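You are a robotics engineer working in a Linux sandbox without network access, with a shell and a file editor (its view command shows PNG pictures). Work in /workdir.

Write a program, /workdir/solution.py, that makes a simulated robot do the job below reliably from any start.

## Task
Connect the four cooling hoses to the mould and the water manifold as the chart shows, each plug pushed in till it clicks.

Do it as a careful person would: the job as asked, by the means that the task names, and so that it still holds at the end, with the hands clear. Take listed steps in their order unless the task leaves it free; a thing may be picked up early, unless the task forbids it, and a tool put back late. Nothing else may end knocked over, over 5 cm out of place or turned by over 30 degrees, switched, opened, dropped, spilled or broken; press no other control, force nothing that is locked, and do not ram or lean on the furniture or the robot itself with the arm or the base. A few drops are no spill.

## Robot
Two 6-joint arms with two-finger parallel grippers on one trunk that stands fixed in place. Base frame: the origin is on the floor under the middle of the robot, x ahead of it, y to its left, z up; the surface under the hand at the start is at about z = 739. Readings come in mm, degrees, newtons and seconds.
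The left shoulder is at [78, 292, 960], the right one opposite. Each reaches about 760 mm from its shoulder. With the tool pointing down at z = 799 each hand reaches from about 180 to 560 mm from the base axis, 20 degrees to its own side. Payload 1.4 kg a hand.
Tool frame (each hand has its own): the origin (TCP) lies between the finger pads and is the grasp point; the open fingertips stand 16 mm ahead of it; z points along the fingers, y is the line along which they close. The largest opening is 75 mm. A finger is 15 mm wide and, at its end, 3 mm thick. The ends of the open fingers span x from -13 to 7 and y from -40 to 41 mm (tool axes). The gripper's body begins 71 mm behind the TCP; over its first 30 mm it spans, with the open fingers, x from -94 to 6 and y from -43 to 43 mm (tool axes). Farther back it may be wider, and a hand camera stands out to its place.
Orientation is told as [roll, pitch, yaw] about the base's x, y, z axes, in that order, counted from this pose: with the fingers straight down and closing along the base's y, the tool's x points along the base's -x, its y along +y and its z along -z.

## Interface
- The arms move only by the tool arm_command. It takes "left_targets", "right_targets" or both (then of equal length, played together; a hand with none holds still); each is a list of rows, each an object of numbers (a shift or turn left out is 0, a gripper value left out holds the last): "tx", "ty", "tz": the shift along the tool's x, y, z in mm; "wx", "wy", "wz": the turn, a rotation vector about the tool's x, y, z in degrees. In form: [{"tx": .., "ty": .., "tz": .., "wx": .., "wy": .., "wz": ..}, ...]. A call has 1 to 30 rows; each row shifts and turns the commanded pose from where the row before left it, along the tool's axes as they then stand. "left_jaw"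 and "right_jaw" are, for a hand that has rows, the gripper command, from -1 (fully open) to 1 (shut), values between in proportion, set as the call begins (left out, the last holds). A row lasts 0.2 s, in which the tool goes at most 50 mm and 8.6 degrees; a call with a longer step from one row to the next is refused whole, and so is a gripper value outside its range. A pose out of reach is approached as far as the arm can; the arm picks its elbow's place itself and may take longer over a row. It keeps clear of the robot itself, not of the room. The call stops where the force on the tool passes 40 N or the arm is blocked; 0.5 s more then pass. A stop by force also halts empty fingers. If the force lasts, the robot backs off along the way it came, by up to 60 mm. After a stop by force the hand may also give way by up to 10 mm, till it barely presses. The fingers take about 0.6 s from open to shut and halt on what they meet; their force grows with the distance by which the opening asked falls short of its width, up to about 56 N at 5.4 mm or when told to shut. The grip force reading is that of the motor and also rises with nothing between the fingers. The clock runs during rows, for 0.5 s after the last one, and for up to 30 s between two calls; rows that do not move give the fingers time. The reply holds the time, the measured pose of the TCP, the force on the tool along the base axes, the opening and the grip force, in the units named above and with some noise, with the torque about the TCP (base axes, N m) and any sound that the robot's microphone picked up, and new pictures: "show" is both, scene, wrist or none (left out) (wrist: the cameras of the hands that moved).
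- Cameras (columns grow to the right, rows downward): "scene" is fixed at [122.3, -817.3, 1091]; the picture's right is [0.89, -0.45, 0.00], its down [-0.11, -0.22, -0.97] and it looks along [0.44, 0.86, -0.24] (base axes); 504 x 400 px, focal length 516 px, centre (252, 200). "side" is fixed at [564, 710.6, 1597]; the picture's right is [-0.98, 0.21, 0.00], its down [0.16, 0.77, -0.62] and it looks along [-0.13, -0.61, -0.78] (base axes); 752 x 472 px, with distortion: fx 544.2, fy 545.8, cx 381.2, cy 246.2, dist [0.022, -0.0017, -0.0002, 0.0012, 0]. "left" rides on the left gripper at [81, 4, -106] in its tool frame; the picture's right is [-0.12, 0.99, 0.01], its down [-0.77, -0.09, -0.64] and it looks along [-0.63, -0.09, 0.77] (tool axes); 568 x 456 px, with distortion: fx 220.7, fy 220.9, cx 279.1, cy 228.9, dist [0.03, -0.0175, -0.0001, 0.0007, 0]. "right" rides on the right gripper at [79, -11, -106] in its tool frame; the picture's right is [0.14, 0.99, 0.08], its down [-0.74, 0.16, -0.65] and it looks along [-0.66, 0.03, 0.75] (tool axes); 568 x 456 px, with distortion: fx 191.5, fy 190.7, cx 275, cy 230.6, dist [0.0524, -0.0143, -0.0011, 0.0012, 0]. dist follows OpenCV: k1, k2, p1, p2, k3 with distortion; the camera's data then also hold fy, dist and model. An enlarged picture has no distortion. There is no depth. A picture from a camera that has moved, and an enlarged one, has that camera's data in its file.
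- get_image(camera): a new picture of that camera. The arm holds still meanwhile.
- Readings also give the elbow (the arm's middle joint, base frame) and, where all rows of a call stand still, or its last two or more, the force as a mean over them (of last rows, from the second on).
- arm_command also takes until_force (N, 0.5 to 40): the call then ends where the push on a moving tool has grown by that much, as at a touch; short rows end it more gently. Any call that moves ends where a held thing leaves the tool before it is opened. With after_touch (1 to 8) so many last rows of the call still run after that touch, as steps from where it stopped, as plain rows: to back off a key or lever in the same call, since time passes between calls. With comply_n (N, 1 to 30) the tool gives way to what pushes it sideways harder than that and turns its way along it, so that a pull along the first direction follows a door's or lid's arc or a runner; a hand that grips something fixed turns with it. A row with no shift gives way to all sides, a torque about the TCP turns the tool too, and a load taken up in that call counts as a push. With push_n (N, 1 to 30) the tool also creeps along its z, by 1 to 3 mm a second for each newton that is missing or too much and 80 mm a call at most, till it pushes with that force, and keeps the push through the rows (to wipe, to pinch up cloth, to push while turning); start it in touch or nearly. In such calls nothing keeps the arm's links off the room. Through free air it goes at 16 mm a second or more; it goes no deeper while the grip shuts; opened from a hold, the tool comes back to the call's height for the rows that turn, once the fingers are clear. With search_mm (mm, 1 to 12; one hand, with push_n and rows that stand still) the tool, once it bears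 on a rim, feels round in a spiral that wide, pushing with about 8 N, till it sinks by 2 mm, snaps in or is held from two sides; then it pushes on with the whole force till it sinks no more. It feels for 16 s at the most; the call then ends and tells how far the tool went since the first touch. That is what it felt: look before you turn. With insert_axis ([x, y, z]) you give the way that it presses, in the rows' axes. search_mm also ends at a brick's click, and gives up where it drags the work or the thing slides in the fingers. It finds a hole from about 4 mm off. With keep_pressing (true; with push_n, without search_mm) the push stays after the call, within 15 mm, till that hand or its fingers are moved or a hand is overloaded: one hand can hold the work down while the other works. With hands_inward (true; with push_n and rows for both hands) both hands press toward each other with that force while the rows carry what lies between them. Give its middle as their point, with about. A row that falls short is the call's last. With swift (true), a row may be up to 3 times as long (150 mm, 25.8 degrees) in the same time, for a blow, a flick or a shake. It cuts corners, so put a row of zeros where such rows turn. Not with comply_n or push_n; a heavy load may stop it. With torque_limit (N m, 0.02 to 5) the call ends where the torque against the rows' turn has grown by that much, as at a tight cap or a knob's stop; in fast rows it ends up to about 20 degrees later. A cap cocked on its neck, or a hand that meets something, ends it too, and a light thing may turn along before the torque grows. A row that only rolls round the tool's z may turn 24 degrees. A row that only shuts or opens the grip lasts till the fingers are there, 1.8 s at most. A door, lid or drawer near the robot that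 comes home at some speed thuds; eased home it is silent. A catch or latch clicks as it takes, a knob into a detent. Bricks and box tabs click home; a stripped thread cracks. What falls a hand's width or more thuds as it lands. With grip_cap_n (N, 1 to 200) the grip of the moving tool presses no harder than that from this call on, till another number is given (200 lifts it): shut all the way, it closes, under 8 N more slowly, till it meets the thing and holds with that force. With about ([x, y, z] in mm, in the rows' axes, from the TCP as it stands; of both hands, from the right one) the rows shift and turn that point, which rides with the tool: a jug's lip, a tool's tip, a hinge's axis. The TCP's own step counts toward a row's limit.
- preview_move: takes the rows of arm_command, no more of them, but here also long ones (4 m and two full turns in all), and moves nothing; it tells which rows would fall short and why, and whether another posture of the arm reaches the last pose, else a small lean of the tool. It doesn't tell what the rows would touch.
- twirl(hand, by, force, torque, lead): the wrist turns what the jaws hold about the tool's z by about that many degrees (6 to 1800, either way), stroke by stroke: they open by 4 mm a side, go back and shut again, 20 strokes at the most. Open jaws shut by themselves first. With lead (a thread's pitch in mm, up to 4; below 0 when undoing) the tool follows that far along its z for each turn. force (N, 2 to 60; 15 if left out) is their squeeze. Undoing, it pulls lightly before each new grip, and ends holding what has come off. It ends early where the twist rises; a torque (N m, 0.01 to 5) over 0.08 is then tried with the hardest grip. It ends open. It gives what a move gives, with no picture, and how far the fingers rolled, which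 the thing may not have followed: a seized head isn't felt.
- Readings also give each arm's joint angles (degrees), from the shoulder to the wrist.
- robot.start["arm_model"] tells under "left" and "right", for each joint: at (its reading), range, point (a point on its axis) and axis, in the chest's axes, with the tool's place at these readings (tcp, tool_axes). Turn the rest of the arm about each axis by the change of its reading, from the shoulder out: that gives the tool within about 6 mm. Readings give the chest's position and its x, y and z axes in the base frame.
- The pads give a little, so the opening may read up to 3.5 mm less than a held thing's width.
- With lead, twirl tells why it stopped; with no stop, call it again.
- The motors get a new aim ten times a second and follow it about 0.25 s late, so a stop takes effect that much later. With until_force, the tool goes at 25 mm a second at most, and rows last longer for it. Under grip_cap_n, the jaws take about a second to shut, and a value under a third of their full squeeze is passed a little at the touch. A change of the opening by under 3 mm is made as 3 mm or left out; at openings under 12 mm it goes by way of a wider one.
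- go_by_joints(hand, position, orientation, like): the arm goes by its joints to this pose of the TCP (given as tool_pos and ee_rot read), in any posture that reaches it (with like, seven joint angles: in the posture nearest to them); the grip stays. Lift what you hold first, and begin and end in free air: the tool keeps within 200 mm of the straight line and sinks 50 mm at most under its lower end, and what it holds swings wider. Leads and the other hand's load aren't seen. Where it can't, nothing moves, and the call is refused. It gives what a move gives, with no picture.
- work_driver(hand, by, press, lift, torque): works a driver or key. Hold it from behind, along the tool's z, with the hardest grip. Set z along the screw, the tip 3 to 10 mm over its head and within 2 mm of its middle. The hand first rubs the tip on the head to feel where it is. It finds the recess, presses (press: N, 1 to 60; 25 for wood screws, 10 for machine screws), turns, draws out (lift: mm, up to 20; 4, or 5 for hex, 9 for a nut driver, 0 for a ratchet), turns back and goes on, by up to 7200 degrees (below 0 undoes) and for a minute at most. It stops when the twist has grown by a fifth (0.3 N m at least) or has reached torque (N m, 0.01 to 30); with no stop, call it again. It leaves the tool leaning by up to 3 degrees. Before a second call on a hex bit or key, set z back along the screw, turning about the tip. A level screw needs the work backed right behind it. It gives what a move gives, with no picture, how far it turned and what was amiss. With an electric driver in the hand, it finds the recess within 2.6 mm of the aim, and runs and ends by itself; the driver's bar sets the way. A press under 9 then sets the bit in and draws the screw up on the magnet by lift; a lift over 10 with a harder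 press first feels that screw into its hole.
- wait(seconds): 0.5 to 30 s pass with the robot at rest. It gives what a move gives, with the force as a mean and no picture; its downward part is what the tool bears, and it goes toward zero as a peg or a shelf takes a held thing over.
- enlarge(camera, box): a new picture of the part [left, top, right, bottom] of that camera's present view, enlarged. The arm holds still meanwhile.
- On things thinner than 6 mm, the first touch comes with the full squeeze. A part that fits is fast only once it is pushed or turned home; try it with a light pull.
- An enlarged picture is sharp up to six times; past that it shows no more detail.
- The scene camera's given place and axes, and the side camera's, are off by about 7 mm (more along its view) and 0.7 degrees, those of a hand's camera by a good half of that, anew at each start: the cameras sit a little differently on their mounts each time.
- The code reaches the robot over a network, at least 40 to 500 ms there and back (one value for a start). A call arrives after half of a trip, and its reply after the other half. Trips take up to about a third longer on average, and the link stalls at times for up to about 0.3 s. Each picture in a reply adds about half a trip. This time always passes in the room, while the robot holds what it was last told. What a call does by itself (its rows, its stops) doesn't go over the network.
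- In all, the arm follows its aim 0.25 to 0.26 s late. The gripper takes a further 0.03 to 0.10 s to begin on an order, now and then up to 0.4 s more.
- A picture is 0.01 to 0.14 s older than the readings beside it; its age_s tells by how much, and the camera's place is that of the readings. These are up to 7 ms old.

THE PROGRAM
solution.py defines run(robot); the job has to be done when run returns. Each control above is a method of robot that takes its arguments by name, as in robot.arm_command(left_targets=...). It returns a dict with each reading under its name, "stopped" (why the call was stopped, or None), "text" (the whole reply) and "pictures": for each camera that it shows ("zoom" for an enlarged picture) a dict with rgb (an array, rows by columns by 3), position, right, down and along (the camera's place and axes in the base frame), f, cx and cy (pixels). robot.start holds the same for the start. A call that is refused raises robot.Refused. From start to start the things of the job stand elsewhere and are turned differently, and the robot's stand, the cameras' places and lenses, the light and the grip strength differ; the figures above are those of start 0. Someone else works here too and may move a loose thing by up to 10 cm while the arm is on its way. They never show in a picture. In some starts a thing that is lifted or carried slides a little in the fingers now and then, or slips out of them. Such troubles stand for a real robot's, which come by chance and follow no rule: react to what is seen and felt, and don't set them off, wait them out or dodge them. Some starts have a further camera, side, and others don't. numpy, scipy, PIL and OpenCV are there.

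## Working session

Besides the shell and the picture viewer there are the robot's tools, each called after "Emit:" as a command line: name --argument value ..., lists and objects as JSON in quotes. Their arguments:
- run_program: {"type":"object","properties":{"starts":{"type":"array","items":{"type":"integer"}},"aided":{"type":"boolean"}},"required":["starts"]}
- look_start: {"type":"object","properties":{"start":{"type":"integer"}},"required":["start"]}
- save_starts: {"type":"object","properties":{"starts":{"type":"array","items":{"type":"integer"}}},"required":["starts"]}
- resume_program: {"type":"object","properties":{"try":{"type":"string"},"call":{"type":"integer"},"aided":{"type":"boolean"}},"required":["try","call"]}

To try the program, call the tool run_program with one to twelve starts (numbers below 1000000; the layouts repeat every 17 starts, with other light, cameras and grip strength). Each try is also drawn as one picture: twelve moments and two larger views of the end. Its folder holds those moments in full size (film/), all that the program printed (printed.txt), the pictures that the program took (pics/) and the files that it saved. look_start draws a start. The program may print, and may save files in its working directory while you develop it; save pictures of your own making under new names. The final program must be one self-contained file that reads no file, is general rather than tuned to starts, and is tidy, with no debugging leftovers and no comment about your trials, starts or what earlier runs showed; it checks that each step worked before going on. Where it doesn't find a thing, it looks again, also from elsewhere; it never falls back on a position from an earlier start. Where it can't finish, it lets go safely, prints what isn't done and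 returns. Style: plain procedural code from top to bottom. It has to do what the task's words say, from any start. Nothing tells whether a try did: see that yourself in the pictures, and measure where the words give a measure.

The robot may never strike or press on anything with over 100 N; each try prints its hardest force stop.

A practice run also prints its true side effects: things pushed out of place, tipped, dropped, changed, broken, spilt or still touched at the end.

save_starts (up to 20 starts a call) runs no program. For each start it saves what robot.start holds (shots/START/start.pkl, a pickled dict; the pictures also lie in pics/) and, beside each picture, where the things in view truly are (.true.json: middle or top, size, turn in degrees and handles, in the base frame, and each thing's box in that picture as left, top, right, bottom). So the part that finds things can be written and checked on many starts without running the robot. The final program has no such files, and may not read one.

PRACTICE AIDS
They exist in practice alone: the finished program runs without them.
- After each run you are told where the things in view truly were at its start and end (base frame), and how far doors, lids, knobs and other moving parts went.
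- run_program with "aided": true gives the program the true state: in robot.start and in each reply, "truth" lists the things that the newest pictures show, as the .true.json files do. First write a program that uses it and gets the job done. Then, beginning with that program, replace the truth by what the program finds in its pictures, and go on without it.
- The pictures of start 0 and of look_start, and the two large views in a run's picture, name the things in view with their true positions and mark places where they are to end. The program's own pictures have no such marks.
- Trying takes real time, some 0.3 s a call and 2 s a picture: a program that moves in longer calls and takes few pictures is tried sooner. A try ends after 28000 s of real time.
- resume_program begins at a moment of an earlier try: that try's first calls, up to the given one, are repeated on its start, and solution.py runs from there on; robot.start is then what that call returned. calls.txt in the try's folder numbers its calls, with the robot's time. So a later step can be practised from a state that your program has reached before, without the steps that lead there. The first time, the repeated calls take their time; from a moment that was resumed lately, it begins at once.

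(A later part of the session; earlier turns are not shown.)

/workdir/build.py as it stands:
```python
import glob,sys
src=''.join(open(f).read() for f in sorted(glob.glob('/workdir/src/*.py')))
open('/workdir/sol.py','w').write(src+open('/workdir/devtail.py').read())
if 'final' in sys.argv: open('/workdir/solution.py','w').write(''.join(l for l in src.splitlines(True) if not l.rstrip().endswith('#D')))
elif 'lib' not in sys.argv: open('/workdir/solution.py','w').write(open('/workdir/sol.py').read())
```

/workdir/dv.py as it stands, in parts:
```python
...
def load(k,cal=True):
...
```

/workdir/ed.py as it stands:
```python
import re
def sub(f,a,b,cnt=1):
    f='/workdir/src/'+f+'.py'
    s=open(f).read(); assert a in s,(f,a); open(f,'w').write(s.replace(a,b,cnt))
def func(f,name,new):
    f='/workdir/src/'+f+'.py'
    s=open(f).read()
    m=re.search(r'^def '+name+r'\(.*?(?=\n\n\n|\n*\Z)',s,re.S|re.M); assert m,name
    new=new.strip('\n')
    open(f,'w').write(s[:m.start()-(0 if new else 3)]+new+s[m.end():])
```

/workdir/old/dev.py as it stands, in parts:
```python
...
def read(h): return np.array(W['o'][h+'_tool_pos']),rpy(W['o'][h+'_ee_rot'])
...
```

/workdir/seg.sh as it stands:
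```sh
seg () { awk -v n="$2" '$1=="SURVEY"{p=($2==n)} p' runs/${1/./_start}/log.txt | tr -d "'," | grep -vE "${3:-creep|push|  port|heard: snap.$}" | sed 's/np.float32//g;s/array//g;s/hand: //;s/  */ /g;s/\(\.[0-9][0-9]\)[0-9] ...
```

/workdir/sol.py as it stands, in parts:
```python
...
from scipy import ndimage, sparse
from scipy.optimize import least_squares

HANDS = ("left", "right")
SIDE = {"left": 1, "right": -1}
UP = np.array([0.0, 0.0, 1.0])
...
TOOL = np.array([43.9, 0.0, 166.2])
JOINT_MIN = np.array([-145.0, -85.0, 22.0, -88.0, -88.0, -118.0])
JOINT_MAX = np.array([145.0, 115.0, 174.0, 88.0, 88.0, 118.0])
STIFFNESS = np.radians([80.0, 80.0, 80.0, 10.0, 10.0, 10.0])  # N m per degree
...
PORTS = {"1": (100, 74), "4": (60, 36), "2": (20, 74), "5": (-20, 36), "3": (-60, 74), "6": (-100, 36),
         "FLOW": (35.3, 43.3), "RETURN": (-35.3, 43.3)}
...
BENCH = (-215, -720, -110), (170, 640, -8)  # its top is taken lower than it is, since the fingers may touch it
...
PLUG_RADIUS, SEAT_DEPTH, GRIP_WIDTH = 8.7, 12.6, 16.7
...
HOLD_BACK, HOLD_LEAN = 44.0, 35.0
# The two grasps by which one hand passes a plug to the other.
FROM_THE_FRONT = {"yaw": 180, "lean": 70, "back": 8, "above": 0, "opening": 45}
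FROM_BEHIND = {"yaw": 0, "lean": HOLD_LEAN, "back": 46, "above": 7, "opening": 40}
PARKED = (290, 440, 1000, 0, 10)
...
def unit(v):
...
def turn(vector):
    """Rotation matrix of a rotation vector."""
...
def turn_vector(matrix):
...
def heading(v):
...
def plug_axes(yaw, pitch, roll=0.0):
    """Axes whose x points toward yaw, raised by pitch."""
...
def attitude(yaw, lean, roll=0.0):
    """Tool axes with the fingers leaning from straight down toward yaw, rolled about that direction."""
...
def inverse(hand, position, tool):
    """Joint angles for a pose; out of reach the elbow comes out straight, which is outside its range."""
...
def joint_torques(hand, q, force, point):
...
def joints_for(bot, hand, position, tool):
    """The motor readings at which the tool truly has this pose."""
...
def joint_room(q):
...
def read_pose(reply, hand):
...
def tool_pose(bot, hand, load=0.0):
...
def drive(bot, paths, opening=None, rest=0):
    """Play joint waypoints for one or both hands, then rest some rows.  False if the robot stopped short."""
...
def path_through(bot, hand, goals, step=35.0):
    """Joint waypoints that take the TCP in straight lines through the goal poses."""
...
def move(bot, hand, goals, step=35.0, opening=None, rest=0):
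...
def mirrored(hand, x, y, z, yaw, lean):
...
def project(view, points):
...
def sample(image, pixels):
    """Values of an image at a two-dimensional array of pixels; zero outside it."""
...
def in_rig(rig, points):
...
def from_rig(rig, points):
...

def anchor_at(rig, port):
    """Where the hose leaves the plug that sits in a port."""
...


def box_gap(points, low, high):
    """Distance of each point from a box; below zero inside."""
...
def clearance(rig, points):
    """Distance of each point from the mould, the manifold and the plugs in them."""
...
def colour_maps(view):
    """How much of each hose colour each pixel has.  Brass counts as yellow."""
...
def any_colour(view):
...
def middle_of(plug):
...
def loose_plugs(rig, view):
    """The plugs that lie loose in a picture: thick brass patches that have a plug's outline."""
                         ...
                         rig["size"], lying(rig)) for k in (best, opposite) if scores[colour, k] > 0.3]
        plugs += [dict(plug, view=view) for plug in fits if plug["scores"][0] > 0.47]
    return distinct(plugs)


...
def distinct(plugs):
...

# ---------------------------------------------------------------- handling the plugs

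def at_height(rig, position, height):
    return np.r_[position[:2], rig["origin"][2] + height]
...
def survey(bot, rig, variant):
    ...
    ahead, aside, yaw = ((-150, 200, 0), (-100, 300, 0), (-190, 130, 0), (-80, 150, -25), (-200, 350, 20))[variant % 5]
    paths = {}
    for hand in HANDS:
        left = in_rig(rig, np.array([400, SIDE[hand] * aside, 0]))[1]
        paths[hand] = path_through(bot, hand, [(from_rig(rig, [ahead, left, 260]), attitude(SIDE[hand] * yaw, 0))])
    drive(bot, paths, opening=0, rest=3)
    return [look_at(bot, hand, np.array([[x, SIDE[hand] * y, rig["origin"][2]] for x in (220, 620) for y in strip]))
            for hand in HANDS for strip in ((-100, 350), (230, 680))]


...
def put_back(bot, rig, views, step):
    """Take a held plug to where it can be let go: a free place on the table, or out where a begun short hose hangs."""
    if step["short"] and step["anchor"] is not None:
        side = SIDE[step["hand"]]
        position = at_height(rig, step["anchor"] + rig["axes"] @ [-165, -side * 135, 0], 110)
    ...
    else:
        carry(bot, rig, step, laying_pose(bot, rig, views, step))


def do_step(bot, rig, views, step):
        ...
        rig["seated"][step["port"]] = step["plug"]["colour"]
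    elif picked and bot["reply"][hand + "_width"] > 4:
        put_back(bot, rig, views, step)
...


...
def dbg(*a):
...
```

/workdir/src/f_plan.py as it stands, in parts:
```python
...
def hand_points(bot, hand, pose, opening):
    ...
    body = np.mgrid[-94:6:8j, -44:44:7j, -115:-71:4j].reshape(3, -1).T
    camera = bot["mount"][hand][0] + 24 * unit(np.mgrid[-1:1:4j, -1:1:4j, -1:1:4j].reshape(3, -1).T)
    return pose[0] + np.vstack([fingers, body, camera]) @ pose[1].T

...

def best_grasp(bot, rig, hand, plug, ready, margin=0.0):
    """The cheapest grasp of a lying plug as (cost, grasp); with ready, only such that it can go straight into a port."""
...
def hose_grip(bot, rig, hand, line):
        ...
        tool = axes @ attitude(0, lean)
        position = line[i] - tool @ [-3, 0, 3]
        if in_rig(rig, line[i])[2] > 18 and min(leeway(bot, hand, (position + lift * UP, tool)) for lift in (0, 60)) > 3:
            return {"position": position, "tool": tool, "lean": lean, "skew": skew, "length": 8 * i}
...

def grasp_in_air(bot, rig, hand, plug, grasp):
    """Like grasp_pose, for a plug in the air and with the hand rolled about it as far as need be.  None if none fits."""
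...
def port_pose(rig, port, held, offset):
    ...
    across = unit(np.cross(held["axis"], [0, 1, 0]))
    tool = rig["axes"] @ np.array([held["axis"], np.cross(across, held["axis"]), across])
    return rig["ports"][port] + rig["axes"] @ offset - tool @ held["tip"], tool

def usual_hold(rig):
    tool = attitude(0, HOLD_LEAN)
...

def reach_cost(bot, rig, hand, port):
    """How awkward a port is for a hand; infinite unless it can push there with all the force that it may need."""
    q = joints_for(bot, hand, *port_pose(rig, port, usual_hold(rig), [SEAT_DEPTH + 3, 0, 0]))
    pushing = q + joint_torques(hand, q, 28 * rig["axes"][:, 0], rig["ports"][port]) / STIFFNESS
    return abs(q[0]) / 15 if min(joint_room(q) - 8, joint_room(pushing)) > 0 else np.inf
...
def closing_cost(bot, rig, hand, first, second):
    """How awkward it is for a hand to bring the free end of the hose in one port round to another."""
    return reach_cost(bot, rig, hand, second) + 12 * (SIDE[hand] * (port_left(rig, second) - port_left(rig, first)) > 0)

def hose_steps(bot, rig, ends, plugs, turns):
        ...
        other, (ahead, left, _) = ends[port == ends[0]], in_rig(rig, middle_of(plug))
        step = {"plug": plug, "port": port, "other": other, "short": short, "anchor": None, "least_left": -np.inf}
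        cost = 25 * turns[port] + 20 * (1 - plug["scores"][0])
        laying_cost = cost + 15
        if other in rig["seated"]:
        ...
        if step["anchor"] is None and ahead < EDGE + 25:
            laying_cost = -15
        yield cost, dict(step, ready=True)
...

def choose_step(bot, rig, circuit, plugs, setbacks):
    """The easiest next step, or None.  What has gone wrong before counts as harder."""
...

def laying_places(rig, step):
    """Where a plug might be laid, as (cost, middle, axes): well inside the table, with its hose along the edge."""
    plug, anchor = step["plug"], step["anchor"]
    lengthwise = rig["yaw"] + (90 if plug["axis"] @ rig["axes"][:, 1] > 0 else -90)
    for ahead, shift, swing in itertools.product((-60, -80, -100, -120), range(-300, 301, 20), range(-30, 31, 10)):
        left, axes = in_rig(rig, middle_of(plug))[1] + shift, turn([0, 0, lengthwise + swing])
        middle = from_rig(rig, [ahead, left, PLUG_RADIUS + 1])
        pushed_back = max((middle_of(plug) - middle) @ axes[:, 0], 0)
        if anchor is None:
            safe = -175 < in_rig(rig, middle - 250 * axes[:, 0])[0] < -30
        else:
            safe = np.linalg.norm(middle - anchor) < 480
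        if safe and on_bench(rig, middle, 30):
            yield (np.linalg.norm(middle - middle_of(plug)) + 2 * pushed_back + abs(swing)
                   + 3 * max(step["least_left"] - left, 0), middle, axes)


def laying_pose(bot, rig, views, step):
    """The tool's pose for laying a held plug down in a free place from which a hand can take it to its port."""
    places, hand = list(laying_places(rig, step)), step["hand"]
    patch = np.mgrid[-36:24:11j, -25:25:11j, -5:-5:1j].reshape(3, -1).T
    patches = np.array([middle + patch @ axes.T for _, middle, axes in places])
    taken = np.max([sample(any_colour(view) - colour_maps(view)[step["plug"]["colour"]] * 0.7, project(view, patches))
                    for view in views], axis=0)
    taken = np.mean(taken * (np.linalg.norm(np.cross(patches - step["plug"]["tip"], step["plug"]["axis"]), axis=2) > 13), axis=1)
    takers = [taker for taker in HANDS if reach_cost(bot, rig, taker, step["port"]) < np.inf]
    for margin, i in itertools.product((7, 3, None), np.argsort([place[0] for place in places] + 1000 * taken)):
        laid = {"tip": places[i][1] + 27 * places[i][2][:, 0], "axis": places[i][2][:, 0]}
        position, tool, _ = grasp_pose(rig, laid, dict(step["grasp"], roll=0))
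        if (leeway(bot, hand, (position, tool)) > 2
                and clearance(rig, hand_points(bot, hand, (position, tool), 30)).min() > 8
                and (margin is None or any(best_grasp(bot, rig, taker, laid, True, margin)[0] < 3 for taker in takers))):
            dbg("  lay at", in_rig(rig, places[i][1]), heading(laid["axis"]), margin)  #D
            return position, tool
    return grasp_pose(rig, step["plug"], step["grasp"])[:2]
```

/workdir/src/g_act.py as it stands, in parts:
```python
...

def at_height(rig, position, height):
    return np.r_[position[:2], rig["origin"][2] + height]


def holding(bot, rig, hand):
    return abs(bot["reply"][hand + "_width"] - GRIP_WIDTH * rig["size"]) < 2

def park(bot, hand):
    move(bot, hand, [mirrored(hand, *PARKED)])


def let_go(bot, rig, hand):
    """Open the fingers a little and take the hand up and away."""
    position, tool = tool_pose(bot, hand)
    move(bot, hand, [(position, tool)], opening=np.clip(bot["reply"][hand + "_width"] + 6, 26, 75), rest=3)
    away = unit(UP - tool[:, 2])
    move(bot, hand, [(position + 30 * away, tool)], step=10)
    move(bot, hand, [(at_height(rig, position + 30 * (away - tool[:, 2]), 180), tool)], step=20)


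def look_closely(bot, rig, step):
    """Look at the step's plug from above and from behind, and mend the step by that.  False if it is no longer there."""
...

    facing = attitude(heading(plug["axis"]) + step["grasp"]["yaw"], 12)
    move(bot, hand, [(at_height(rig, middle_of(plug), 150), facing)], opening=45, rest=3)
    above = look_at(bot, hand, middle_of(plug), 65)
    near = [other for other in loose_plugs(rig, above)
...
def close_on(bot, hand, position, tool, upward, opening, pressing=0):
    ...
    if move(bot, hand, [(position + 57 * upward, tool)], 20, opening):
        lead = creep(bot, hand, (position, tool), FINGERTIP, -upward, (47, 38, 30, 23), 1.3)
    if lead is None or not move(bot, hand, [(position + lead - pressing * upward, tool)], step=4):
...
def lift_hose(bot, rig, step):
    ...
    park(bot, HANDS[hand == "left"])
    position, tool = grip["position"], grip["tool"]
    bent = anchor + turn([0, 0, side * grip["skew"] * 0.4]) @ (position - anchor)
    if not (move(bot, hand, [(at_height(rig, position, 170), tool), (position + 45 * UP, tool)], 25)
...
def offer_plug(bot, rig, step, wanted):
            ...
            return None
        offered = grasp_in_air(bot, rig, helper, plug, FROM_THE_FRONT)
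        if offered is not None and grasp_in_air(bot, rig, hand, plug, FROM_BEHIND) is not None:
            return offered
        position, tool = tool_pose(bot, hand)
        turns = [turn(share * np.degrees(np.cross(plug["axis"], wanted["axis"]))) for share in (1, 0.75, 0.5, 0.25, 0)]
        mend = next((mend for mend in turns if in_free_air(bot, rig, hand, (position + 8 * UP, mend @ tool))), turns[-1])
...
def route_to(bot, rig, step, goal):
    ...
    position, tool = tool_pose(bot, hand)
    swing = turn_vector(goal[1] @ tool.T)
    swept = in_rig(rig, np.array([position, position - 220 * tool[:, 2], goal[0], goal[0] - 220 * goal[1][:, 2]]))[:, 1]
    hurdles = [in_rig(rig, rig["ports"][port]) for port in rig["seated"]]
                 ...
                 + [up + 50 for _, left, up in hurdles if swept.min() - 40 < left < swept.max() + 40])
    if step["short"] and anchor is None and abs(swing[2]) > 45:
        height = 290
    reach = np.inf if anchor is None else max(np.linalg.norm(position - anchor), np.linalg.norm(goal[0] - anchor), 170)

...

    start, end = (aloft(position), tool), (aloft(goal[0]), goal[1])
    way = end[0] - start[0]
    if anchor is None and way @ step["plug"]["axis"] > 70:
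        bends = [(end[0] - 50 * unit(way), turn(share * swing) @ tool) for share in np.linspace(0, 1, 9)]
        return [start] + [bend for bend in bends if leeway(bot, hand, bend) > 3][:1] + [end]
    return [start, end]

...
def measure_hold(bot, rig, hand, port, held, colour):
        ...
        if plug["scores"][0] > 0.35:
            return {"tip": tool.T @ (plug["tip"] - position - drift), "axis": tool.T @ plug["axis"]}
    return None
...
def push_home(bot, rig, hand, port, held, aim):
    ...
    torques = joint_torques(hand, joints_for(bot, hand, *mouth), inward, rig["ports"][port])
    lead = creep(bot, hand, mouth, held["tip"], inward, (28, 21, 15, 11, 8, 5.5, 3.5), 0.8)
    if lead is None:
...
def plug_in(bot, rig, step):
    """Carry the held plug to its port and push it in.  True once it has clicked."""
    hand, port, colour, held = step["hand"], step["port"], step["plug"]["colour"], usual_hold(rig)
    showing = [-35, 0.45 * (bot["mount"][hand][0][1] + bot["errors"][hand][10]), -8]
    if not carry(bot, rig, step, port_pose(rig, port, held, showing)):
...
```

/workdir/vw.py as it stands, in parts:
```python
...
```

```bash
cd /workdir && cat runs/019_start3/log.txt | cut -c1-300 | head -30; python3 - <<'E'
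import pickle
L=pickle.load(open('runs/018_start3/log.pkl','rb'))
from dv import *
for c,o in L['trace']:
    if 655<o['time_s']<672.5 and 'left' in c: print(o['time_s'],inverse('left',*c['left']),o['left_joint angles'],o['left_tool_pos'],o['left_contact_force'])
E
```

```text
[51.9, 76.0, 0.0, 0.7, 89.1, 72.3, -24.8]
refused [29.808194217626337, -0.23709313754321246, 99.34523168856846, 72.193181278679, 4.951944224105368, 29.431333662488356] like must be a list of 7 entries
[29.808194217626337, -0.23709313754321246, 99.34523168856846, 72.193181278679, 4.951944224105368, 29.431333662488356, 0] time_s: 703.9
left_tool_pos: [287.4, 438.8, 994.9]
left_ee_rot: [-0.6, -9.0, 0.1]
left_contact_force: [1.2, 0.0, -0.1]
left_ft_torque: [0.0, 0.02, 0.02]
left_width: 0.0
left_finger_force: 40.7
left_joint angles: [-29.8, 0.2, 0.0, 100.1, 72.2, 85.0, -29.5]
left_elbow: [77.9, 310.0, 1224.0]
right_tool_pos: [372.1, -455.8, 1013.8]
right_ee_rot: [-0.1, -8.9, 18.6]
right_contact_force: [0.4, 0.4, -0.5]
right_ft_torque: [0.0, -0.04, -0.03]
right_width: 45.1
right_finger_force: 0.0
right_joint angles: [-24.5, 18.9, 0.0, 73.8, 80.8, 84.0, -42.7]
right_elbow: [155.9, -344.0, 1210.1]
chest position: [-0.1, 0.2, 960.1]
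chest axes: [[1.0, 0.0001, 0.0], [-0.0001, 1.0, 0.0], [0.0, 0.0, 1.0]]
stops so far: 1
real time 521.94 cpu 0.56 calls 4
659.8 [-64.   72.9  22.   80.5   7.6  43.6] [64.3, 74.3, 0.0, 19.8, 81.4, 82.8, -43.0] [289.0, -155.7, 829.6] [-0.4, 2.0, -1.5]
663.1 [-58.   66.7  42.   41.9  26.7  44.8] [58.6, 86.0, 0.0, 0.0, 64.9, 63.8, -45.1] [340.1, -245.4, 833.3] [-1.4, 1.3, 0.1]
664.5 [-58.3  67.3  41.3  42.6  25.6  44.3] [58.6, 86.3, 0.0, 0.5, 64.9, 64.1, -44.7] [339.4, -243.7, 827.4] [-1.3, 2.3, -0.2]
665.4 [-58.3  67.9  42.4  40.9  25.6  44.2] [58.7, 87.5, 0.0, 0.5, 64.0, 64.6, -44.7] [339.6, -244.4, 815.9] [-2.4, 1.7, 0.9]
666.7 [-58.4  68.5  43.1  39.5  25.6  44.2] [58.7, 88.4, 0.0, 0.4, 63.2, 64.5, -44.7] [340.6, -245.3, 808.4] [-1.2, 2.2, -0.1]
668.2 [-58.2  67.5  48.4  35.3  25.6  44.4] [58.6, 89.6, 0.0, 0.4, 63.0, 64.5, -45.1] [340.3, -242.3, 796.0] [-1.3, 1.9, 0.6]
669.5 [-58.1  67.3  51.1  32.8  25.7  44.4] [58.6, 90.7, 0.0, 0.4, 62.7, 64.5, -45.4] [339.6, -240.9, 785.3] [-1.2, 2.8, -0.2]
670.4 [-58.1  66.8  52.4  32.1  25.7  44.5] [58.6, 90.7, 0.0, 0.4, 62.7, 64.5, -45.3] [339.6, -240.9, 785.4] [-1.5, 2.2, 1.0]
671.3 [-58.   66.4  53.6  31.3  25.7  44.6] [58.6, 90.7, 0.0, 0.4, 62.7, 64.5, -45.3] [339.6, -240.9, 785.4] [-2.0, 2.0, -0.4]
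672.2 [-58.   66.   54.7  30.6  25.7  44.6] [58.6, 90.7, 0.0, 0.4, 62.7, 64.5, -45.3] [339.6, -240.9, 785.4] [-2.4, 1.9, 0.0]
```

```bash
cd /workdir && grep -h "  seated" runs/018_start{0,4,6}/log.txt | tr -d "(),[]" | awk '{printf "%s:%s/%s|%s/%s  ", $2,$3,$4,$5,$6} NR%8==0{print ""}'; python3 - <<'E'
import glob,numpy as np
A={'pick':[], 'port':[]};Ld=[]
for d in glob.glob('runs/01[78]_start*'):
    cur=[]
    for l in open(d+'/log.txt'):
        w=l.replace('[',' ').replace(']',' ').split()
        if not w: continue
        if w[0]=='creep':
            if w[1] in('47','28'): cur=[]
            cur.append(np.linalg.norm([float(x) for x in w[2:5]]))
        elif w[0]=='shut': A['pick'].append(max(cur))
        elif w[0]=='entered': A['port'].append(max(cur));Ld.append(np.linalg.norm([float(x) for x in w[-3:]]))
for k in A: print(k,np.sort(A[k]).round().astype(int))
print(np.sort(Ld).round().astype(int))
E
. ./seg.sh; seg 018.15 64 "  port" | cut -c1-120 | tail -15; python3 vw.py 8 190 018.0=163:179
```

```text
2:0.81/-0.0|0.62/-0.7  6:0.78/1.9|0.73/2.3  3:0.78/-0.3|0.77/-0.4  5:0.79/1.9|0.34/0.1  FLOW:0.65/0.6|0.63/0.3  RETURN:0.6/0.2|0.65/0.2  4:0.73/2.4|0.4/1.6  1:0.76/-0.4|0.77/-0.0  
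2:0.64/-0.9|0.62/-1.3  6:0.31/-0.5|0.79/1.4  3:0.77/-0.7|0.81/-0.9  5:0.69/0.9|0.76/0.8  FLOW:0.68/-0.2|0.65/0.4  RETURN:0.63/-0.1|0.76/-0.3  4:0.74/1.8|0.42/-0.4  1:0.82/-0.8|0.8/-1.6  
2:0.62/-0.6|0.65/-1.7  6:0.32/-0.5|0.79/1.2  3:0.65/0.9|0.55/0.1  5:0.51/-0.1|0.79/1.4  FLOW:0.0/0.0|0.62/0.1  RETURN:0.0/0.0|0.72/0.1  4:0.78/1.9|0.65/0.6  1:0.73/-0.5|0.77/-1.8  
pick [ 0  1  2  2  2  2  2  2  2  2  2  2  2  2  2  2  2  3  3  3  3  3  3  3
  3  3  3  3  3  3  3  3  3  3  3  3  3  3  3  3  3  4  4  4  4  4  4  4
  4  4  4  4  4  4  4  4  4  4  4  4  4  4  4  4  4  4  4  4  4  5  5  5
  5  5  5  5  5  5  5  5  5  5  5  5  5  5  5  5  6  6  6  6  6  7  7  7
  8 13 16 17 19 23 23]
port [ 2  3  3  3  4  4  4  4  4  4  4  5  5  5  6  6  6  6  6  6  7  7  7  7
  7  8  8  8  8  9  9  9  9 10 10 10 11 11 11 11 12 12 13 14 14 14 15 16
 16 17 19 19 19 19 20 21 23]
[ 1  1  1  2  2  2  2  2  2  3  3  3  3  3  4  4  4  4  4  4  4  5  5  5
  5  6  6  6  6  6  6  6  7  7  7  7  7  7  8  8  8  9  9  9  9 10 10 11
 12 13 13 14 16 16 17 44 78]
options [(0 2 l True 305) (3 2 l True 35) (13 2 l False 305) (14 6 l True 305) (17 2 l False 35) (18 6 l True 35)]
 above 68 [(([-58.5 332.2 10.8]) [(1.0)])]
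 behind 69 [-58.9 333.1 7.3] 2.59 0.98 0.76 [0 35.0 0 44.0 7 30]
 creep 47 [ 7.1 -4.6 17.9]
 creep 38 [ 7.8 -5.5 24.2]
 creep 30 [ 9.6 -8. 24.6]
 creep 23 [11.8 -8.8 26.4]
 creep 22.7 [13.5 -8.2 22.2]
 creep 22.4 [16.7 -7.7 18.2]
 creep 22.1 [18. -5. 12.9]
 creep 21.8 [19.7 -2.4 8. ]
 creep 21.5 [19.4 -2.9 2.8]
 creep 21.2 [19.1 1. 1.1]
 !! t 193.6 call 137 [stopped in row 4 (left hand): the force on the tool passed its limit at 121 N (the readings are fr
STEP - 2 left lay False
```

View /workdir/view/a.png

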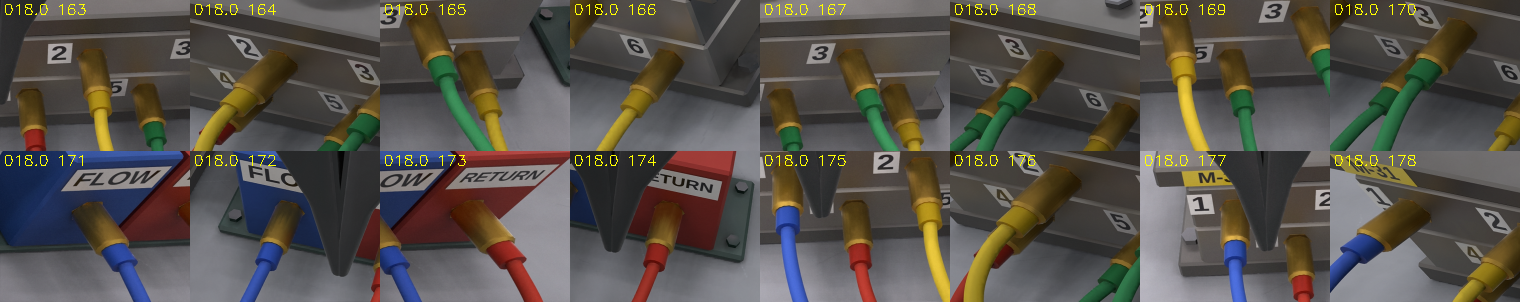

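```bash
cd /workdir && mkdir -p old/src018 && cp src/*.py old/src018/ && cat > e1.py <<'E'
from ed import *
sub('a_head','-85.0, 22.0,','-85.0, 30.0,')
sub('a_head','"back": 46, "above": 7, "opening": 40}','"back": 43, "above": 8, "opening": 40}')
func('b_kin','creep','''
def creep(bot, hand, goal, point, direction, gaps, tolerance, most_lead):
    """Near a pose along a direction, halting at the given gaps to steer a point of the tool back onto its line.

    Moving one way only keeps the joints' friction steady.  Returns the lead that the command needs, or None
    if something holds the hand back.
    """
    (position, tool), lead = goal, np.zeros(3)
    for i, gap in enumerate([*gaps, *(gaps[-1] - 0.3 * np.arange(1, 7))]):
        if not move(bot, hand, [(position + lead - gap * direction, tool)], step=4 if i else 10):
            return None
        here, axes = tool_pose(bot, hand)
        miss = here - position + (axes - tool) @ point + gap * direction
        dbg("   creep", gap, miss)  #D
        if np.linalg.norm(lead - miss) > most_lead:
            dbg("  held back", lead - miss)  #D
            return None
        if i + 1 >= len(gaps) and np.linalg.norm(np.cross(miss, direction)) < tolerance:
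            break
        ahead = max(miss @ direction, -0.5)
        lead -= 0.7 * np.clip(miss - ahead * direction, -8, 8) * (i > 0)
    return lead


def poses_between(start, end, count):
    swing = turn_vector(end[1] @ start[1].T)
    return [(start[0] + share * (end[0] - start[0]), turn(share * swing) @ start[1]) for share in np.linspace(0, 1, count)]
''')
func('d_rig','on_bench','''
def hose_gap(rig, points):
    """About how far the nearest of some points is from the hoses that stand out of the ports."""
    stub = np.linspace([-44, 0, 0], [-125, 0, -12], 10) @ rig["axes"].T
    hoses = np.reshape([rig["ports"][port] + stub for port in rig["seated"]], (-1, 3))
    return cdist(points, hoses).min(initial=np.inf) - 7


def on_bench(rig, points, margin):
    """Whether points lie over the free part of the table, by a margin inside its edges."""
    inside = box_gap(in_rig(rig, points)[..., :2], BENCH[0][:2], BENCH[1][:2]) < -margin
    return inside & (clearance(rig, points) > max(margin, 1))
''')
sub('a_head','from scipy.optimize import least_squares\n','from scipy.optimize import least_squares\nfrom scipy.spatial.distance import cdist\n')
sub('e_plug','for plug in fits if plug["scores"][0] > 0.47]','for plug in fits if plug["scores"][0] > (0.6 if plug["colour"] == "yellow" else 0.47)]')
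sub('f_plan','''    camera = bot["mount"][hand][0] + 24 * unit(''','''    eye, axes = bot["mount"][hand]
    camera = eye - 12 * axes[:, 2] + 23 * unit(''')
func('f_plan','best_grasp','''
def tightness(bot, rig, hand, plug, grasp, margin, rubbing=0.0):
    """What a grasp of a lying plug costs by coming near the arm's limits, the rig or its hoses; infinite if too near.

    The fingertips alone may rub on something by so many millimetres.
    """
    position, tool, upward = grasp_pose(rig, plug, grasp)
    room = min(leeway(bot, hand, (position + lift * upward, tool)) for lift in (0, 57))
    if room < 1 + 2 * margin:
        return np.inf
    points = hand_points(bot, hand, (position, tool), grasp["opening"])
    swept = points + np.array([0, 20, 40, 62])[:, None, None] * upward
    gaps = np.minimum(clearance(rig, swept).min(axis=0) - margin, box_gap(in_rig(rig, points), *BENCH))
    if np.any(gaps < np.interp((points - position) @ tool[:, 2], [-70, -25, -10], [5, 1, 1 - rubbing])):
        return np.inf
    return max(5 - gaps.min(), 0) * 1.5 + max(14 - room, 0) / 3 + 3 * max(2 - hose_gap(rig, points), 0)


def best_grasp(bot, rig, hand, plug, ready, margin=0.0):
    """The cheapest grasp of a lying plug as (cost, grasp); with ready, only such that it can go straight into a port."""
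    holds = [(0, HOLD_LEAN, HOLD_BACK)] if ready else [(0, 33, 34), (0, 15, 30), (0, 0, 28), (180, 0, 26), (180, 25, 22)]
    rolls = (0, 8, -8, 16, -16) + (() if ready else (23, -23, 30, -30, 38, -38))
    openings = {width: (30 - width) / 8 + 40 * crowding(plug, width) for width in (30, 22)}
    best = (np.inf, None)
    for roll, (yaw, lean, back), opening in itertools.product(rolls, holds, openings):
        grasp = {"yaw": yaw, "lean": lean, "roll": roll, "back": back, "above": 7, "opening": opening}
        cost = (roll / 10) ** 2 + openings[opening] + yaw / 90
        if cost < best[0]:
            cost += tightness(bot, rig, hand, plug, grasp, margin, 0 if ready else 9)
        if cost < best[0]:
            best = (cost, grasp)
    return best
''')
sub('a_head','# The two grasps by which','READY = {"yaw": 0, "lean": HOLD_LEAN, "roll": 0, "back": HOLD_BACK, "above": 7, "opening": 30}\n# The two grasps by which')
sub('f_plan','''        position = line[i] - tool @ [-3, 0, 3]
        if in_rig(rig, line[i])[2] > 18 and''','''        height = in_rig(rig, line[i])[2]
        position = at_height(rig, line[i] + 3 * tool[:, 0], max(height - 6, 22))
        if height > 18 and''')
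func('g_act','at_height','')
sub('d_rig','def anchor_at','''def at_height(rig, position, height):
    return np.r_[position[:2], rig["origin"][2] + height]


def anchor_at''')
func('f_plan','grasp_in_air','''
def grasp_in_air(bot, rig, hand, plug, grasp, shunned=None):
    """Like grasp_pose, for a plug in the air and with the hand rolled about it as far as need be.  None if none fits."""
    for roll in (0, 15, -15, 30, -30):
        position, tool, upward = grasp_pose(rig, plug, dict(grasp, roll=roll))
        poses = [(position + lift * upward, tool) for lift in (0, 30, 57)]
        points = np.vstack([hand_points(bot, hand, pose, grasp["opening"]) for pose in poses])
        if all(in_free_air(bot, rig, hand, pose) for pose in poses) and (shunned is None or cdist(points, shunned).min() > 22):
            return position, tool, upward
    return None
''')
sub('f_plan','tool = rig["axes"] @ np.array([held','tool = rig["axes"] @ turn([held["roll"], 0, 0]) @ np.array([held')
func('f_plan','usual_hold','''
def planned_hold(bot, rig, hand, port):
    """How a plug should lie in the fingers, with the least roll at which the hand can push hard enough at a port."""
    tool = attitude(0, HOLD_LEAN)
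    for roll in (0, 8, 15, 22):
        held = {"tip": tool.T @ [HOLD_BACK * rig["size"], 0, -8], "axis": tool.T @ [1, 0, 0], "roll": -SIDE[hand] * roll}
        q = joints_for(bot, hand, *port_pose(rig, port, held, [SEAT_DEPTH + 3, 0, 0]))
        pushing = q + joint_torques(hand, q, 28 * rig["axes"][:, 0], rig["ports"][port]) / STIFFNESS
        if min(joint_room(q) - 6, joint_room(pushing)) > 0:
            return dict(held, cost=abs(q[0]) / 15 + roll / 1.5)
    return dict(held, cost=np.inf)
''')
func('f_plan','reach_cost','''
def reach_cost(bot, rig, hand, port):
    return planned_hold(bot, rig, hand, port)["cost"]
''')
sub('f_plan','+ 12 * (SIDE[hand]','+ 35 * (SIDE[hand]')
s=open('src/f_plan.py').read().replace('25 * turns','40 * turns');open('src/f_plan.py','w').write(s)
sub('f_plan','"anchor": None, "least_left": -np.inf}','"anchor": None, "least_left": -np.inf,\n                "earlier": [earlier for earlier in PORTS if turns.get(earlier, -1) < turns[port]]}')
sub('f_plan','laying_cost = 40 * turns[other] - 12','laying_cost = 40 * turns[other] - 16')
sub('f_plan','laying_cost = -15','laying_cost = -19')
s=open('src/f_plan.py').read().replace('laying_cost = cost + 15','laying_cost = cost + 12');open('src/f_plan.py','w').write(s)
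func('f_plan','choose_step','')
func('f_plan','laying_places','''
def laying_places(rig, step):
    """Where a plug might be laid, as (cost, middle, axes): well inside the table, with its hose along the edge."""
    plug, anchor = step["plug"], step["anchor"]
    side = 1 if plug["axis"] @ rig["axes"][:, 1] > 0 else -1
    for ahead, shift, swing in itertools.product((-60, -80, -100, -120), range(-300, 301, 20), range(-30, 41, 10)):
        left, axes = in_rig(rig, middle_of(plug))[1] + shift, turn([0, 0, rig["yaw"] + side * (90 - swing)])
        middle = from_rig(rig, [ahead, left, PLUG_RADIUS + 1])
        pushed_back = max((middle_of(plug) - middle) @ axes[:, 0], 0)
        if anchor is None:
            safe = -175 < in_rig(rig, middle - (250 if step["short"] else 150) * axes[:, 0])[0] < -30
        else:
            safe = np.linalg.norm(middle - anchor) < 480
        if safe and on_bench(rig, middle, 30):
            yield (np.linalg.norm(middle - middle_of(plug)) + 2 * pushed_back + 2 * abs(swing)
                   + 3 * max(step["least_left"] - left, 0), middle, axes)


def plug_at(middle, axis):
    return {"tip": middle + 27 * axis, "axis": axis}


def can_take(bot, rig, hand, middle, axis, spring):
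    """Whether a hand could take a plug from a place to a port, even if its hose springs back by some degrees."""
    sprung = [(turn([0, 0, angle]) @ axis, shift / 2) for angle, shift in itertools.product({-spring, spring}, repeat=2)]
    return all(tightness(bot, rig, hand, plug_at(middle + (30 + shift) * new - 30 * axis, new), READY, 2.5) < 9
               for new, shift in sprung)
''')
func('f_plan','laying_pose','''
def laying_pose(bot, rig, views, step):
    """The cost and the tool's pose of laying a plug in a free place from which a hand can take it when its turn comes."""
    hand, plug, later = step["hand"], step["plug"], dict(rig, seated=step["earlier"])
    costs, middles, frames = map(np.array, zip(*laying_places(rig, step)))
    patches = middles[:, None] + np.mgrid[-36:24:11j, -25:25:11j, -5:-5:1j].reshape(3, -1).T @ frames.transpose(0, 2, 1)
    taken = np.max([sample(any_colour(view) - 0.7 * colour_maps(view)[plug["colour"]], project(view, patches))
                    for view in views], axis=0)
    costs += 1000 * np.mean(taken * (np.linalg.norm(np.cross(patches - plug["tip"], plug["axis"]), axis=2) > 13), axis=1)
    takers = [taker for taker in HANDS if reach_cost(bot, rig, taker, step["port"]) < np.inf]
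    best = 3000, grasp_pose(rig, plug, step["grasp"])[:2]
    for i in np.argsort(costs):
        if costs[i] > best[0]:
            break
        pose = grasp_pose(rig, plug_at(middles[i], frames[i, :, 0]), dict(step["grasp"], roll=0))[:2]
        points = hand_points(bot, hand, pose, 30)
        if leeway(bot, hand, pose) < 3 or clearance(rig, points).min() < 8 or hose_gap(later, points) < 12:
            continue
        for extra, spring in ((0, 16), (100, 10), (250, 5), (500, 0), (1500, None)):
            if costs[i] + extra < best[0] and (spring is None or any(
                    can_take(bot, later, taker, middles[i], frames[i, :, 0], spring) for taker in takers)):
                best = costs[i] + extra, pose
                _D["lay"] = round(best[0]), in_rig(rig, middles[i]), round(heading(frames[i, :, 0])), spring  #D
    return best


def choose_step(bot, rig, circuit, views, plugs, setbacks):
    """The easiest next step, or None.  What has gone wrong before counts as harder."""
    options, turns, best = [], port_turns(rig, circuit), (np.inf, None)
    for colour, ends in circuit.items():
        for cost, step in hose_options(bot, rig, ends, [plug for plug in plugs if plug["colour"] == colour], turns):
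            cost += sum(3 + 4 * (setback["hand"] == step["hand"]) + 5 * (setback["ready"] == step["ready"])
                        for setback in setbacks if np.linalg.norm(setback["place"] - step["place"]) < 30)
            options.append((cost, step))
    dbg("options", [(round(c), o["port"], o["hand"][0], o["ready"], round(in_rig(rig, o["place"])[1])) for c, o in sorted(options, key=lambda option: option[0])[:6] if c < np.inf])  #D
    for cost, step in sorted(options, key=lambda option: option[0]):
        if cost < best[0] and not step["ready"]:
            _D["lay"] = None  #D
            cost += laying_pose(bot, rig, views, step)[0] / 40
            dbg("  lay", step["port"], step["hand"][0], in_rig(rig, step["place"]), _D["lay"])  #D
        if cost < best[0]:
            best = cost, step
    return best[1]
''')
func('g_act','park','''
def park(bot, hand):
    """Take a hand out of the way, by its joints if it can't get there in a straight line."""
    position, tool = mirrored(hand, *PARKED)
    if move(bot, hand, [(position, tool)]):
        return
    q = inverse(hand, position, tool).tolist()
    try:
        bot["reply"] = bot["robot"].go_by_joints(hand=hand, position=position.tolist(), orientation=[0, -PARKED[4], 0],
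                                                 like=[-q[0], q[1], 0, q[2], q[3], 90 - q[4], -q[5]])
    except bot["robot"].Refused:
        return
    bot["command"][hand] = read_pose(bot["reply"], hand) if bot["reply"]["stopped"] else (position, tool)
''')
sub('g_act','''    facing = attitude(heading(plug["axis"]) + step["grasp"]["yaw"], 12)
    move(bot, hand, [(at_height(rig, middle_of(plug), 150), facing)], opening=45, rest=3)
''','''    yaw = heading(plug["axis"]) + step["grasp"]["yaw"]
    poses = [(at_height(rig, middle_of(plug) - back * plug_axes(yaw, 0)[:, 0], 150), attitude(yaw, lean))
             for back, lean in ((0, 12), (32, 25), (65, 38))]
    move(bot, hand, [next((pose for pose in poses if leeway(bot, hand, pose) > 0), poses[0])], opening=45, rest=3)
''')
sub('g_act','(47, 38, 30, 23), 1.3)','(47, 38, 30, 23), 1.3, 14)')
sub('g_act','5.5, 3.5), 0.8)','5.5, 3.5), 0.8, 38)')
sub('g_act','side * grip["skew"] * 0.4]','side * max(grip["skew"] - 30, 0) * 0.6]')
sub('g_act','''    position, tool = grip["position"], grip["tool"]
''','''    position, tool = step["hose_grip"] = grip["position"], grip["tool"]
''')
sub('g_act','''        offered = grasp_in_air(bot, rig, helper, plug, FROM_THE_FRONT)
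''','''        position, tool = tool_pose(bot, hand)
        offered = grasp_in_air(bot, rig, helper, plug, FROM_THE_FRONT, hand_points(bot, hand, (position, tool), 8))
''')
sub('g_act','''            return offered
        position, tool = tool_pose(bot, hand)
''','''            return offered
''')
sub('g_act','''    if step["short"] and anchor is None and abs(swing[2]) > 45:
        height = 290
''','''    if step["short"] and anchor is None and abs(turn_vector(goal[1] @ tool.T)[2]) > 45:
        height = 290
''')
sub('g_act','''    swing = turn_vector(goal[1] @ tool.T)
''','')
sub('g_act','''    start, end = (aloft(position), tool), (aloft(goal[0]), goal[1])
    way = end[0] - start[0]
    if anchor is None and way @ step["plug"]["axis"] > 70:
        bends = [(end[0] - 50 * unit(way), turn(share * swing) @ tool) for share in np.linspace(0, 1, 9)]
        return [start] + [bend for bend in bends if leeway(bot, hand, bend) > 3][:1] + [end]
    return [start, end]''','''    for height in (height, max(height, 150)):
        route = [(aloft(position), tool), (aloft(goal[0]), goal[1])]
        way = route[1][0] - route[0][0]
        if anchor is None and way @ step["plug"]["axis"] > 70:
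            bends = [(route[1][0] - 50 * unit(way), axes) for _, axes in poses_between(*route, 9)]
            route[1:1] = [bend for bend in bends if leeway(bot, hand, bend) > 3][:1]
        if all(clearance(rig, hand_points(bot, hand, pose, 20)).min() > 8
               for leg in zip(route, route[1:]) for pose in poses_between(*leg, 8)):
            break
    return route''')
sub('g_act','''return {"tip": tool.T @ (plug["tip"] - position - drift), "axis": tool.T @ plug["axis"]}''','''return dict(held, tip=tool.T @ (plug["tip"] - position - drift), axis=tool.T @ plug["axis"])''')
sub('g_act','''    hand, port, colour, held = step["hand"], step["port"], step["plug"]["colour"], usual_hold(rig)
''','''    hand, port, colour = step["hand"], step["port"], step["plug"]["colour"]
    held = planned_hold(bot, rig, hand, port)
''')
sub('z_run','''    paths = {}
    for hand in HANDS:
        left = in_rig(rig, np.array([400, SIDE[hand] * aside, 0]))[1]
        paths[hand] = path_through(bot, hand, [(from_rig(rig, [ahead, left, 260]), attitude(SIDE[hand] * yaw, 0))])
    drive(bot, paths, opening=0, rest=3)
''','''    for hand in sorted(HANDS, key=lambda hand: SIDE[hand] * bot["command"][hand][0][1]):
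        left = in_rig(rig, np.array([400, SIDE[hand] * aside, 0]))[1]
        if not move(bot, hand, [(from_rig(rig, [ahead, left, 260]), attitude(SIDE[hand] * yaw, 0))], opening=0, rest=2):
            park(bot, hand)
''')
sub('z_run','carry(bot, rig, step, laying_pose(bot, rig, views, step))','carry(bot, rig, step, laying_pose(bot, rig, views, step)[1])')
sub('z_run','choose_step(bot, rig, circuit, plugs, setbacks)','choose_step(bot, rig, circuit, views, plugs, setbacks)')
sub('z_run','''    if step["short"] and step["anchor"] is not None:
        side''','''    if "hose_grip" in step and bot["reply"][step["hand"] + "_width"] < 10:
        position, tool = step["hose_grip"]
        move(bot, step["hand"], [(position + 30 * UP, tool), (position + 8 * UP, tool)], step=10)
    elif step["short"] and step["anchor"] is not None:
        side''')
sub('z_run','elif picked and bot["reply"][hand + "_width"] > 4:','elif 4 < bot["reply"][hand + "_width"] < (75 if picked else 10):')
E
python3 e1.py && python3 build.py lib && head -12 src/g_act.py && cat > c5.py <<'E'
from dv import *
C={'yellow':['2','6'],'green':['5','3'],'red':['4','RETURN'],'blue':['1','FLOW']}
for k in eval(sys.argv[1]):
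    bot,V,L=load(k);rig=pickle.load(open(f'data/r{k}.pkl','rb'));t=time.time()
    print(k,' | '.join(' '.join('%s:%s'%(p[0],'-' if reach_cost(bot,rig,h,p)==np.inf else abs(planned_hold(bot,rig,h,p)['roll'])) for p in PORTS) for h in HANDS))
    if len(sys.argv)>2: continue
    P=distinct([p for v in V[40:44] for p in loose_plugs(rig,v)]);t1=time.time()
    print(len(P),end=' ')
    st=choose_step(bot,rig,C,V[40:44],P,[]);t2=time.time()
    print('   ->',st['port'],st['hand'],st['ready'],'%.1f %.1f'%(t1-t,t2-t1))
E
python3 c5.py "range(17)" r
```

```text
# ---------------------------------------------------------------- handling the plug


def holding(bot, rig, hand):
    return abs(bot["reply"][hand + "_width"] - GRIP_WIDTH * rig["size"]) < 2


def park(bot, hand):
    """Take a hand out of the way, by its joints if it can't get there in a straight line."""
    position, tool = mirrored(hand, *PARKED)
0 1:0 4:0 2:0 5:0 3:0 6:0 F:0 R:15 | 1:- 4:15 2:8 5:0 3:0 6:0 F:0 R:0
1 1:0 4:0 2:0 5:0 3:0 6:0 F:0 R:22 | 1:- 4:15 2:8 5:0 3:0 6:0 F:0 R:0
2 1:0 4:0 2:0 5:0 3:0 6:0 F:0 R:8 | 1:- 4:22 2:15 5:0 3:0 6:0 F:0 R:0
3 1:0 4:0 2:0 5:0 3:0 6:0 F:0 R:8 | 1:- 4:15 2:8 5:0 3:0 6:0 F:0 R:0
4 1:0 4:0 2:0 5:0 3:0 6:0 F:- R:- | 1:0 4:0 2:0 5:0 3:0 6:0 F:0 R:0
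5 1:0 4:0 2:0 5:0 3:0 6:0 F:22 R:- | 1:15 4:0 2:0 5:0 3:0 6:0 F:0 R:0
6 1:0 4:0 2:0 5:0 3:8 6:15 F:- R:- | 1:0 4:0 2:0 5:0 3:0 6:0 F:0 R:0
7 1:0 4:0 2:0 5:0 3:0 6:0 F:22 R:- | 1:15 4:0 2:0 5:0 3:0 6:0 F:0 R:0
8 1:0 4:0 2:0 5:0 3:0 6:0 F:0 R:8 | 1:- 4:- 2:- 5:- 3:- 6:15 F:0 R:0
9 1:0 4:0 2:0 5:0 3:0 6:0 F:- R:- | 1:0 4:0 2:0 5:0 3:0 6:0 F:0 R:0
10 1:0 4:0 2:0 5:0 3:0 6:0 F:0 R:15 | 1:- 4:- 2:- 5:22 3:8 6:0 F:0 R:0
11 1:0 4:0 2:0 5:0 3:0 6:0 F:0 R:15 | 1:- 4:- 2:22 5:8 3:0 6:0 F:0 R:0
12 1:0 4:0 2:0 5:0 3:0 6:0 F:22 R:- | 1:8 4:0 2:0 5:0 3:0 6:0 F:0 R:0
13 1:0 4:0 2:0 5:0 3:0 6:0 F:0 R:22 | 1:15 4:8 2:0 5:0 3:0 6:0 F:0 R:0
14 1:0 4:0 2:0 5:0 3:0 6:0 F:0 R:15 | 1:- 4:22 2:8 5:0 3:0 6:0 F:0 R:0
15 1:0 4:0 2:0 5:0 3:0 6:0 F:0 R:15 | 1:- 4:22 2:8 5:0 3:0 6:0 F:0 R:0
16 1:0 4:0 2:0 5:0 3:0 6:0 F:8 R:- | 1:8 4:0 2:0 5:0 3:0 6:0 F:0 R:0
```

```bash
cd /workdir && python3 - <<'E'
from ed import *
sub('g_act','handling the plug\n\n\n','handling the plugs\n\n')
E
python3 build.py lib && python3 c5.py "range(17)" | grep -v " | " | tr -d "'," | sed 's/array//;s/  */ /g;s/True/T/g;s/False/F/g;s/RETURN/R/g;s/FLOW/F/g' | cut -c1-100
```

```text
8 options [(3 2 l T -14) (11 2 l F 281) (13 6 l T -14) (13 2 l F -14) (15 2 r F -14) (19 6 l F 281)]
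 -> 2 left T 6.2 0.8
8 options [(13 2 l F 224) (14 2 l F -72) (16 2 r F -72) (21 6 l F 224) (22 6 l F -72) (24 6 r F -72)
 lay 2 l [ 11.1 224.3 8.6] (91 ([-80. 224.3 9.7]) 89 16)
 lay 2 l [-32.1 -72.2 8.9] (241 ([ -80. -152.2 9.7]) -91 16)
 -> 2 left F 6.9 1.3
8 options [(-19 5 l F -381) (-19 3 l F -381) (-19 5 r F -381) (-19 3 r F -381) (2 2 l T -18) (11 2 l
 lay 5 l [-196.6 -381. 9.1] (158 ([ -80. -361. 9.7]) -65 16)
 lay 3 l [-196.6 -381. 9.1] (158 ([ -80. -361. 9.7]) -65 16)
 lay 5 r [-196.6 -381. 9.1] (151 ([ -80. -441. 9.7]) -75 16)
 lay 3 r [-196.6 -381. 9.1] (151 ([ -80. -441. 9.7]) -75 16)
 -> 5 left F 6.5 1.2
8 options [(2 2 l T 279) (4 2 l T -10) (12 6 l T 279) (12 2 l F 279) (13 2 l F -10) (14 6 l T -10)]
 -> 2 left T 8.8 1.1
8 options [(7 2 l T -77) (9 6 l T -77) (13 2 l F 216) (14 2 l F -77) (15 2 r F -77) (16 6 l F 216)]
 -> 2 left T 6.4 0.9
8 options [(3 2 l T 243) (7 6 l T 243) (12 2 l F 243) (14 2 l F -47) (15 6 l F 243) (16 2 r F -47)]
 -> 2 left T 7.0 0.8
8 options [(-19 1 l F 329) (-17 1 r F 329) (13 6 l F 327) (14 6 l F 33) (14 2 l T 33) (16 6 r F 33)]
 lay 1 l [-197. 328.7 9.5] (97 ([-120. 328.7 9.7]) 72 16)
 lay 1 r [-197. 328.7 9.5] (198 ([-120. 268.7 9.7]) 62 16)
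 -> 1 left F 6.9 1.2
8 options [(2 2 l T 326) (6 6 l T 326) (12 2 l F 326) (15 6 l F 326) (27 2 l T 39) (30 6 l T 39)]
 -> 2 left T 6.3 0.7
8 options [(-1 2 l T 61) (-1 2 l T 354) (10 2 l F 61) (11 2 l F 354) (37 6 l T 61) (37 6 l T 354)]
 -> 2 left T 5.3 0.8
7 options [(6 2 l T 322) (9 6 l T 322) (12 2 l F 322) (15 6 l F 322) (17 2 l F 24) (19 2 r F 24)]
 -> 2 left T 9.1 1.0
8 options [(-19 F l F -248) (-17 F r F -248) (12 2 l F 227) (12 2 l F -74) (14 2 r F -74) (48 6 l F 
 lay F l [-195. -247.8 8.8] (127 ([-120. -327.8 9.7]) -87 16)
 lay F r [-195. -247.8 8.8] (127 ([-120. -327.8 9.7]) -87 16)
 -> F left F 5.9 1.0
8 options [(0 2 l T 269) (10 2 l T -30) (11 2 l F 269) (19 6 l T 269) (20 2 l F -30) (22 2 r F -30)]
 -> 2 left T 4.6 0.8
8 options [(2 2 l T 334) (4 2 l T 50) (6 6 l T 334) (8 6 l T 50) (11 2 l F 334) (12 2 l F 50)]
 -> 2 left T 5.1 0.8
8 options [(1 2 l T -97) (5 6 l T -97) (5 2 r T 201) (5 2 l T 201) (7 6 r T 201) (9 6 l T 201)]
 -> 2 left T 4.6 0.6
8 options [(4 2 l T -42) (12 2 l F 258) (14 6 l T -42) (14 2 l F -42) (16 2 r F -42) (21 6 l F 258)]
 -> 2 left T 4.5 0.7
8 options [(-17 1 l F 263) (3 2 l T 35) (10 2 l F 305) (13 6 l T 35) (13 2 l F 35) (18 2 r F 35)]
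 lay 1 l [-205.7 262.7 9.7] (86 ([-120. 262.7 9.7]) 93 16)
 -> 1 left F 6.3 0.8
8 options [(2 2 l T 25) (6 6 l T 25) (11 2 l F 25) (11 2 l F 312) (13 2 r F 25) (14 6 l F 25)]
 -> 2 left T 5.2 0.7
```

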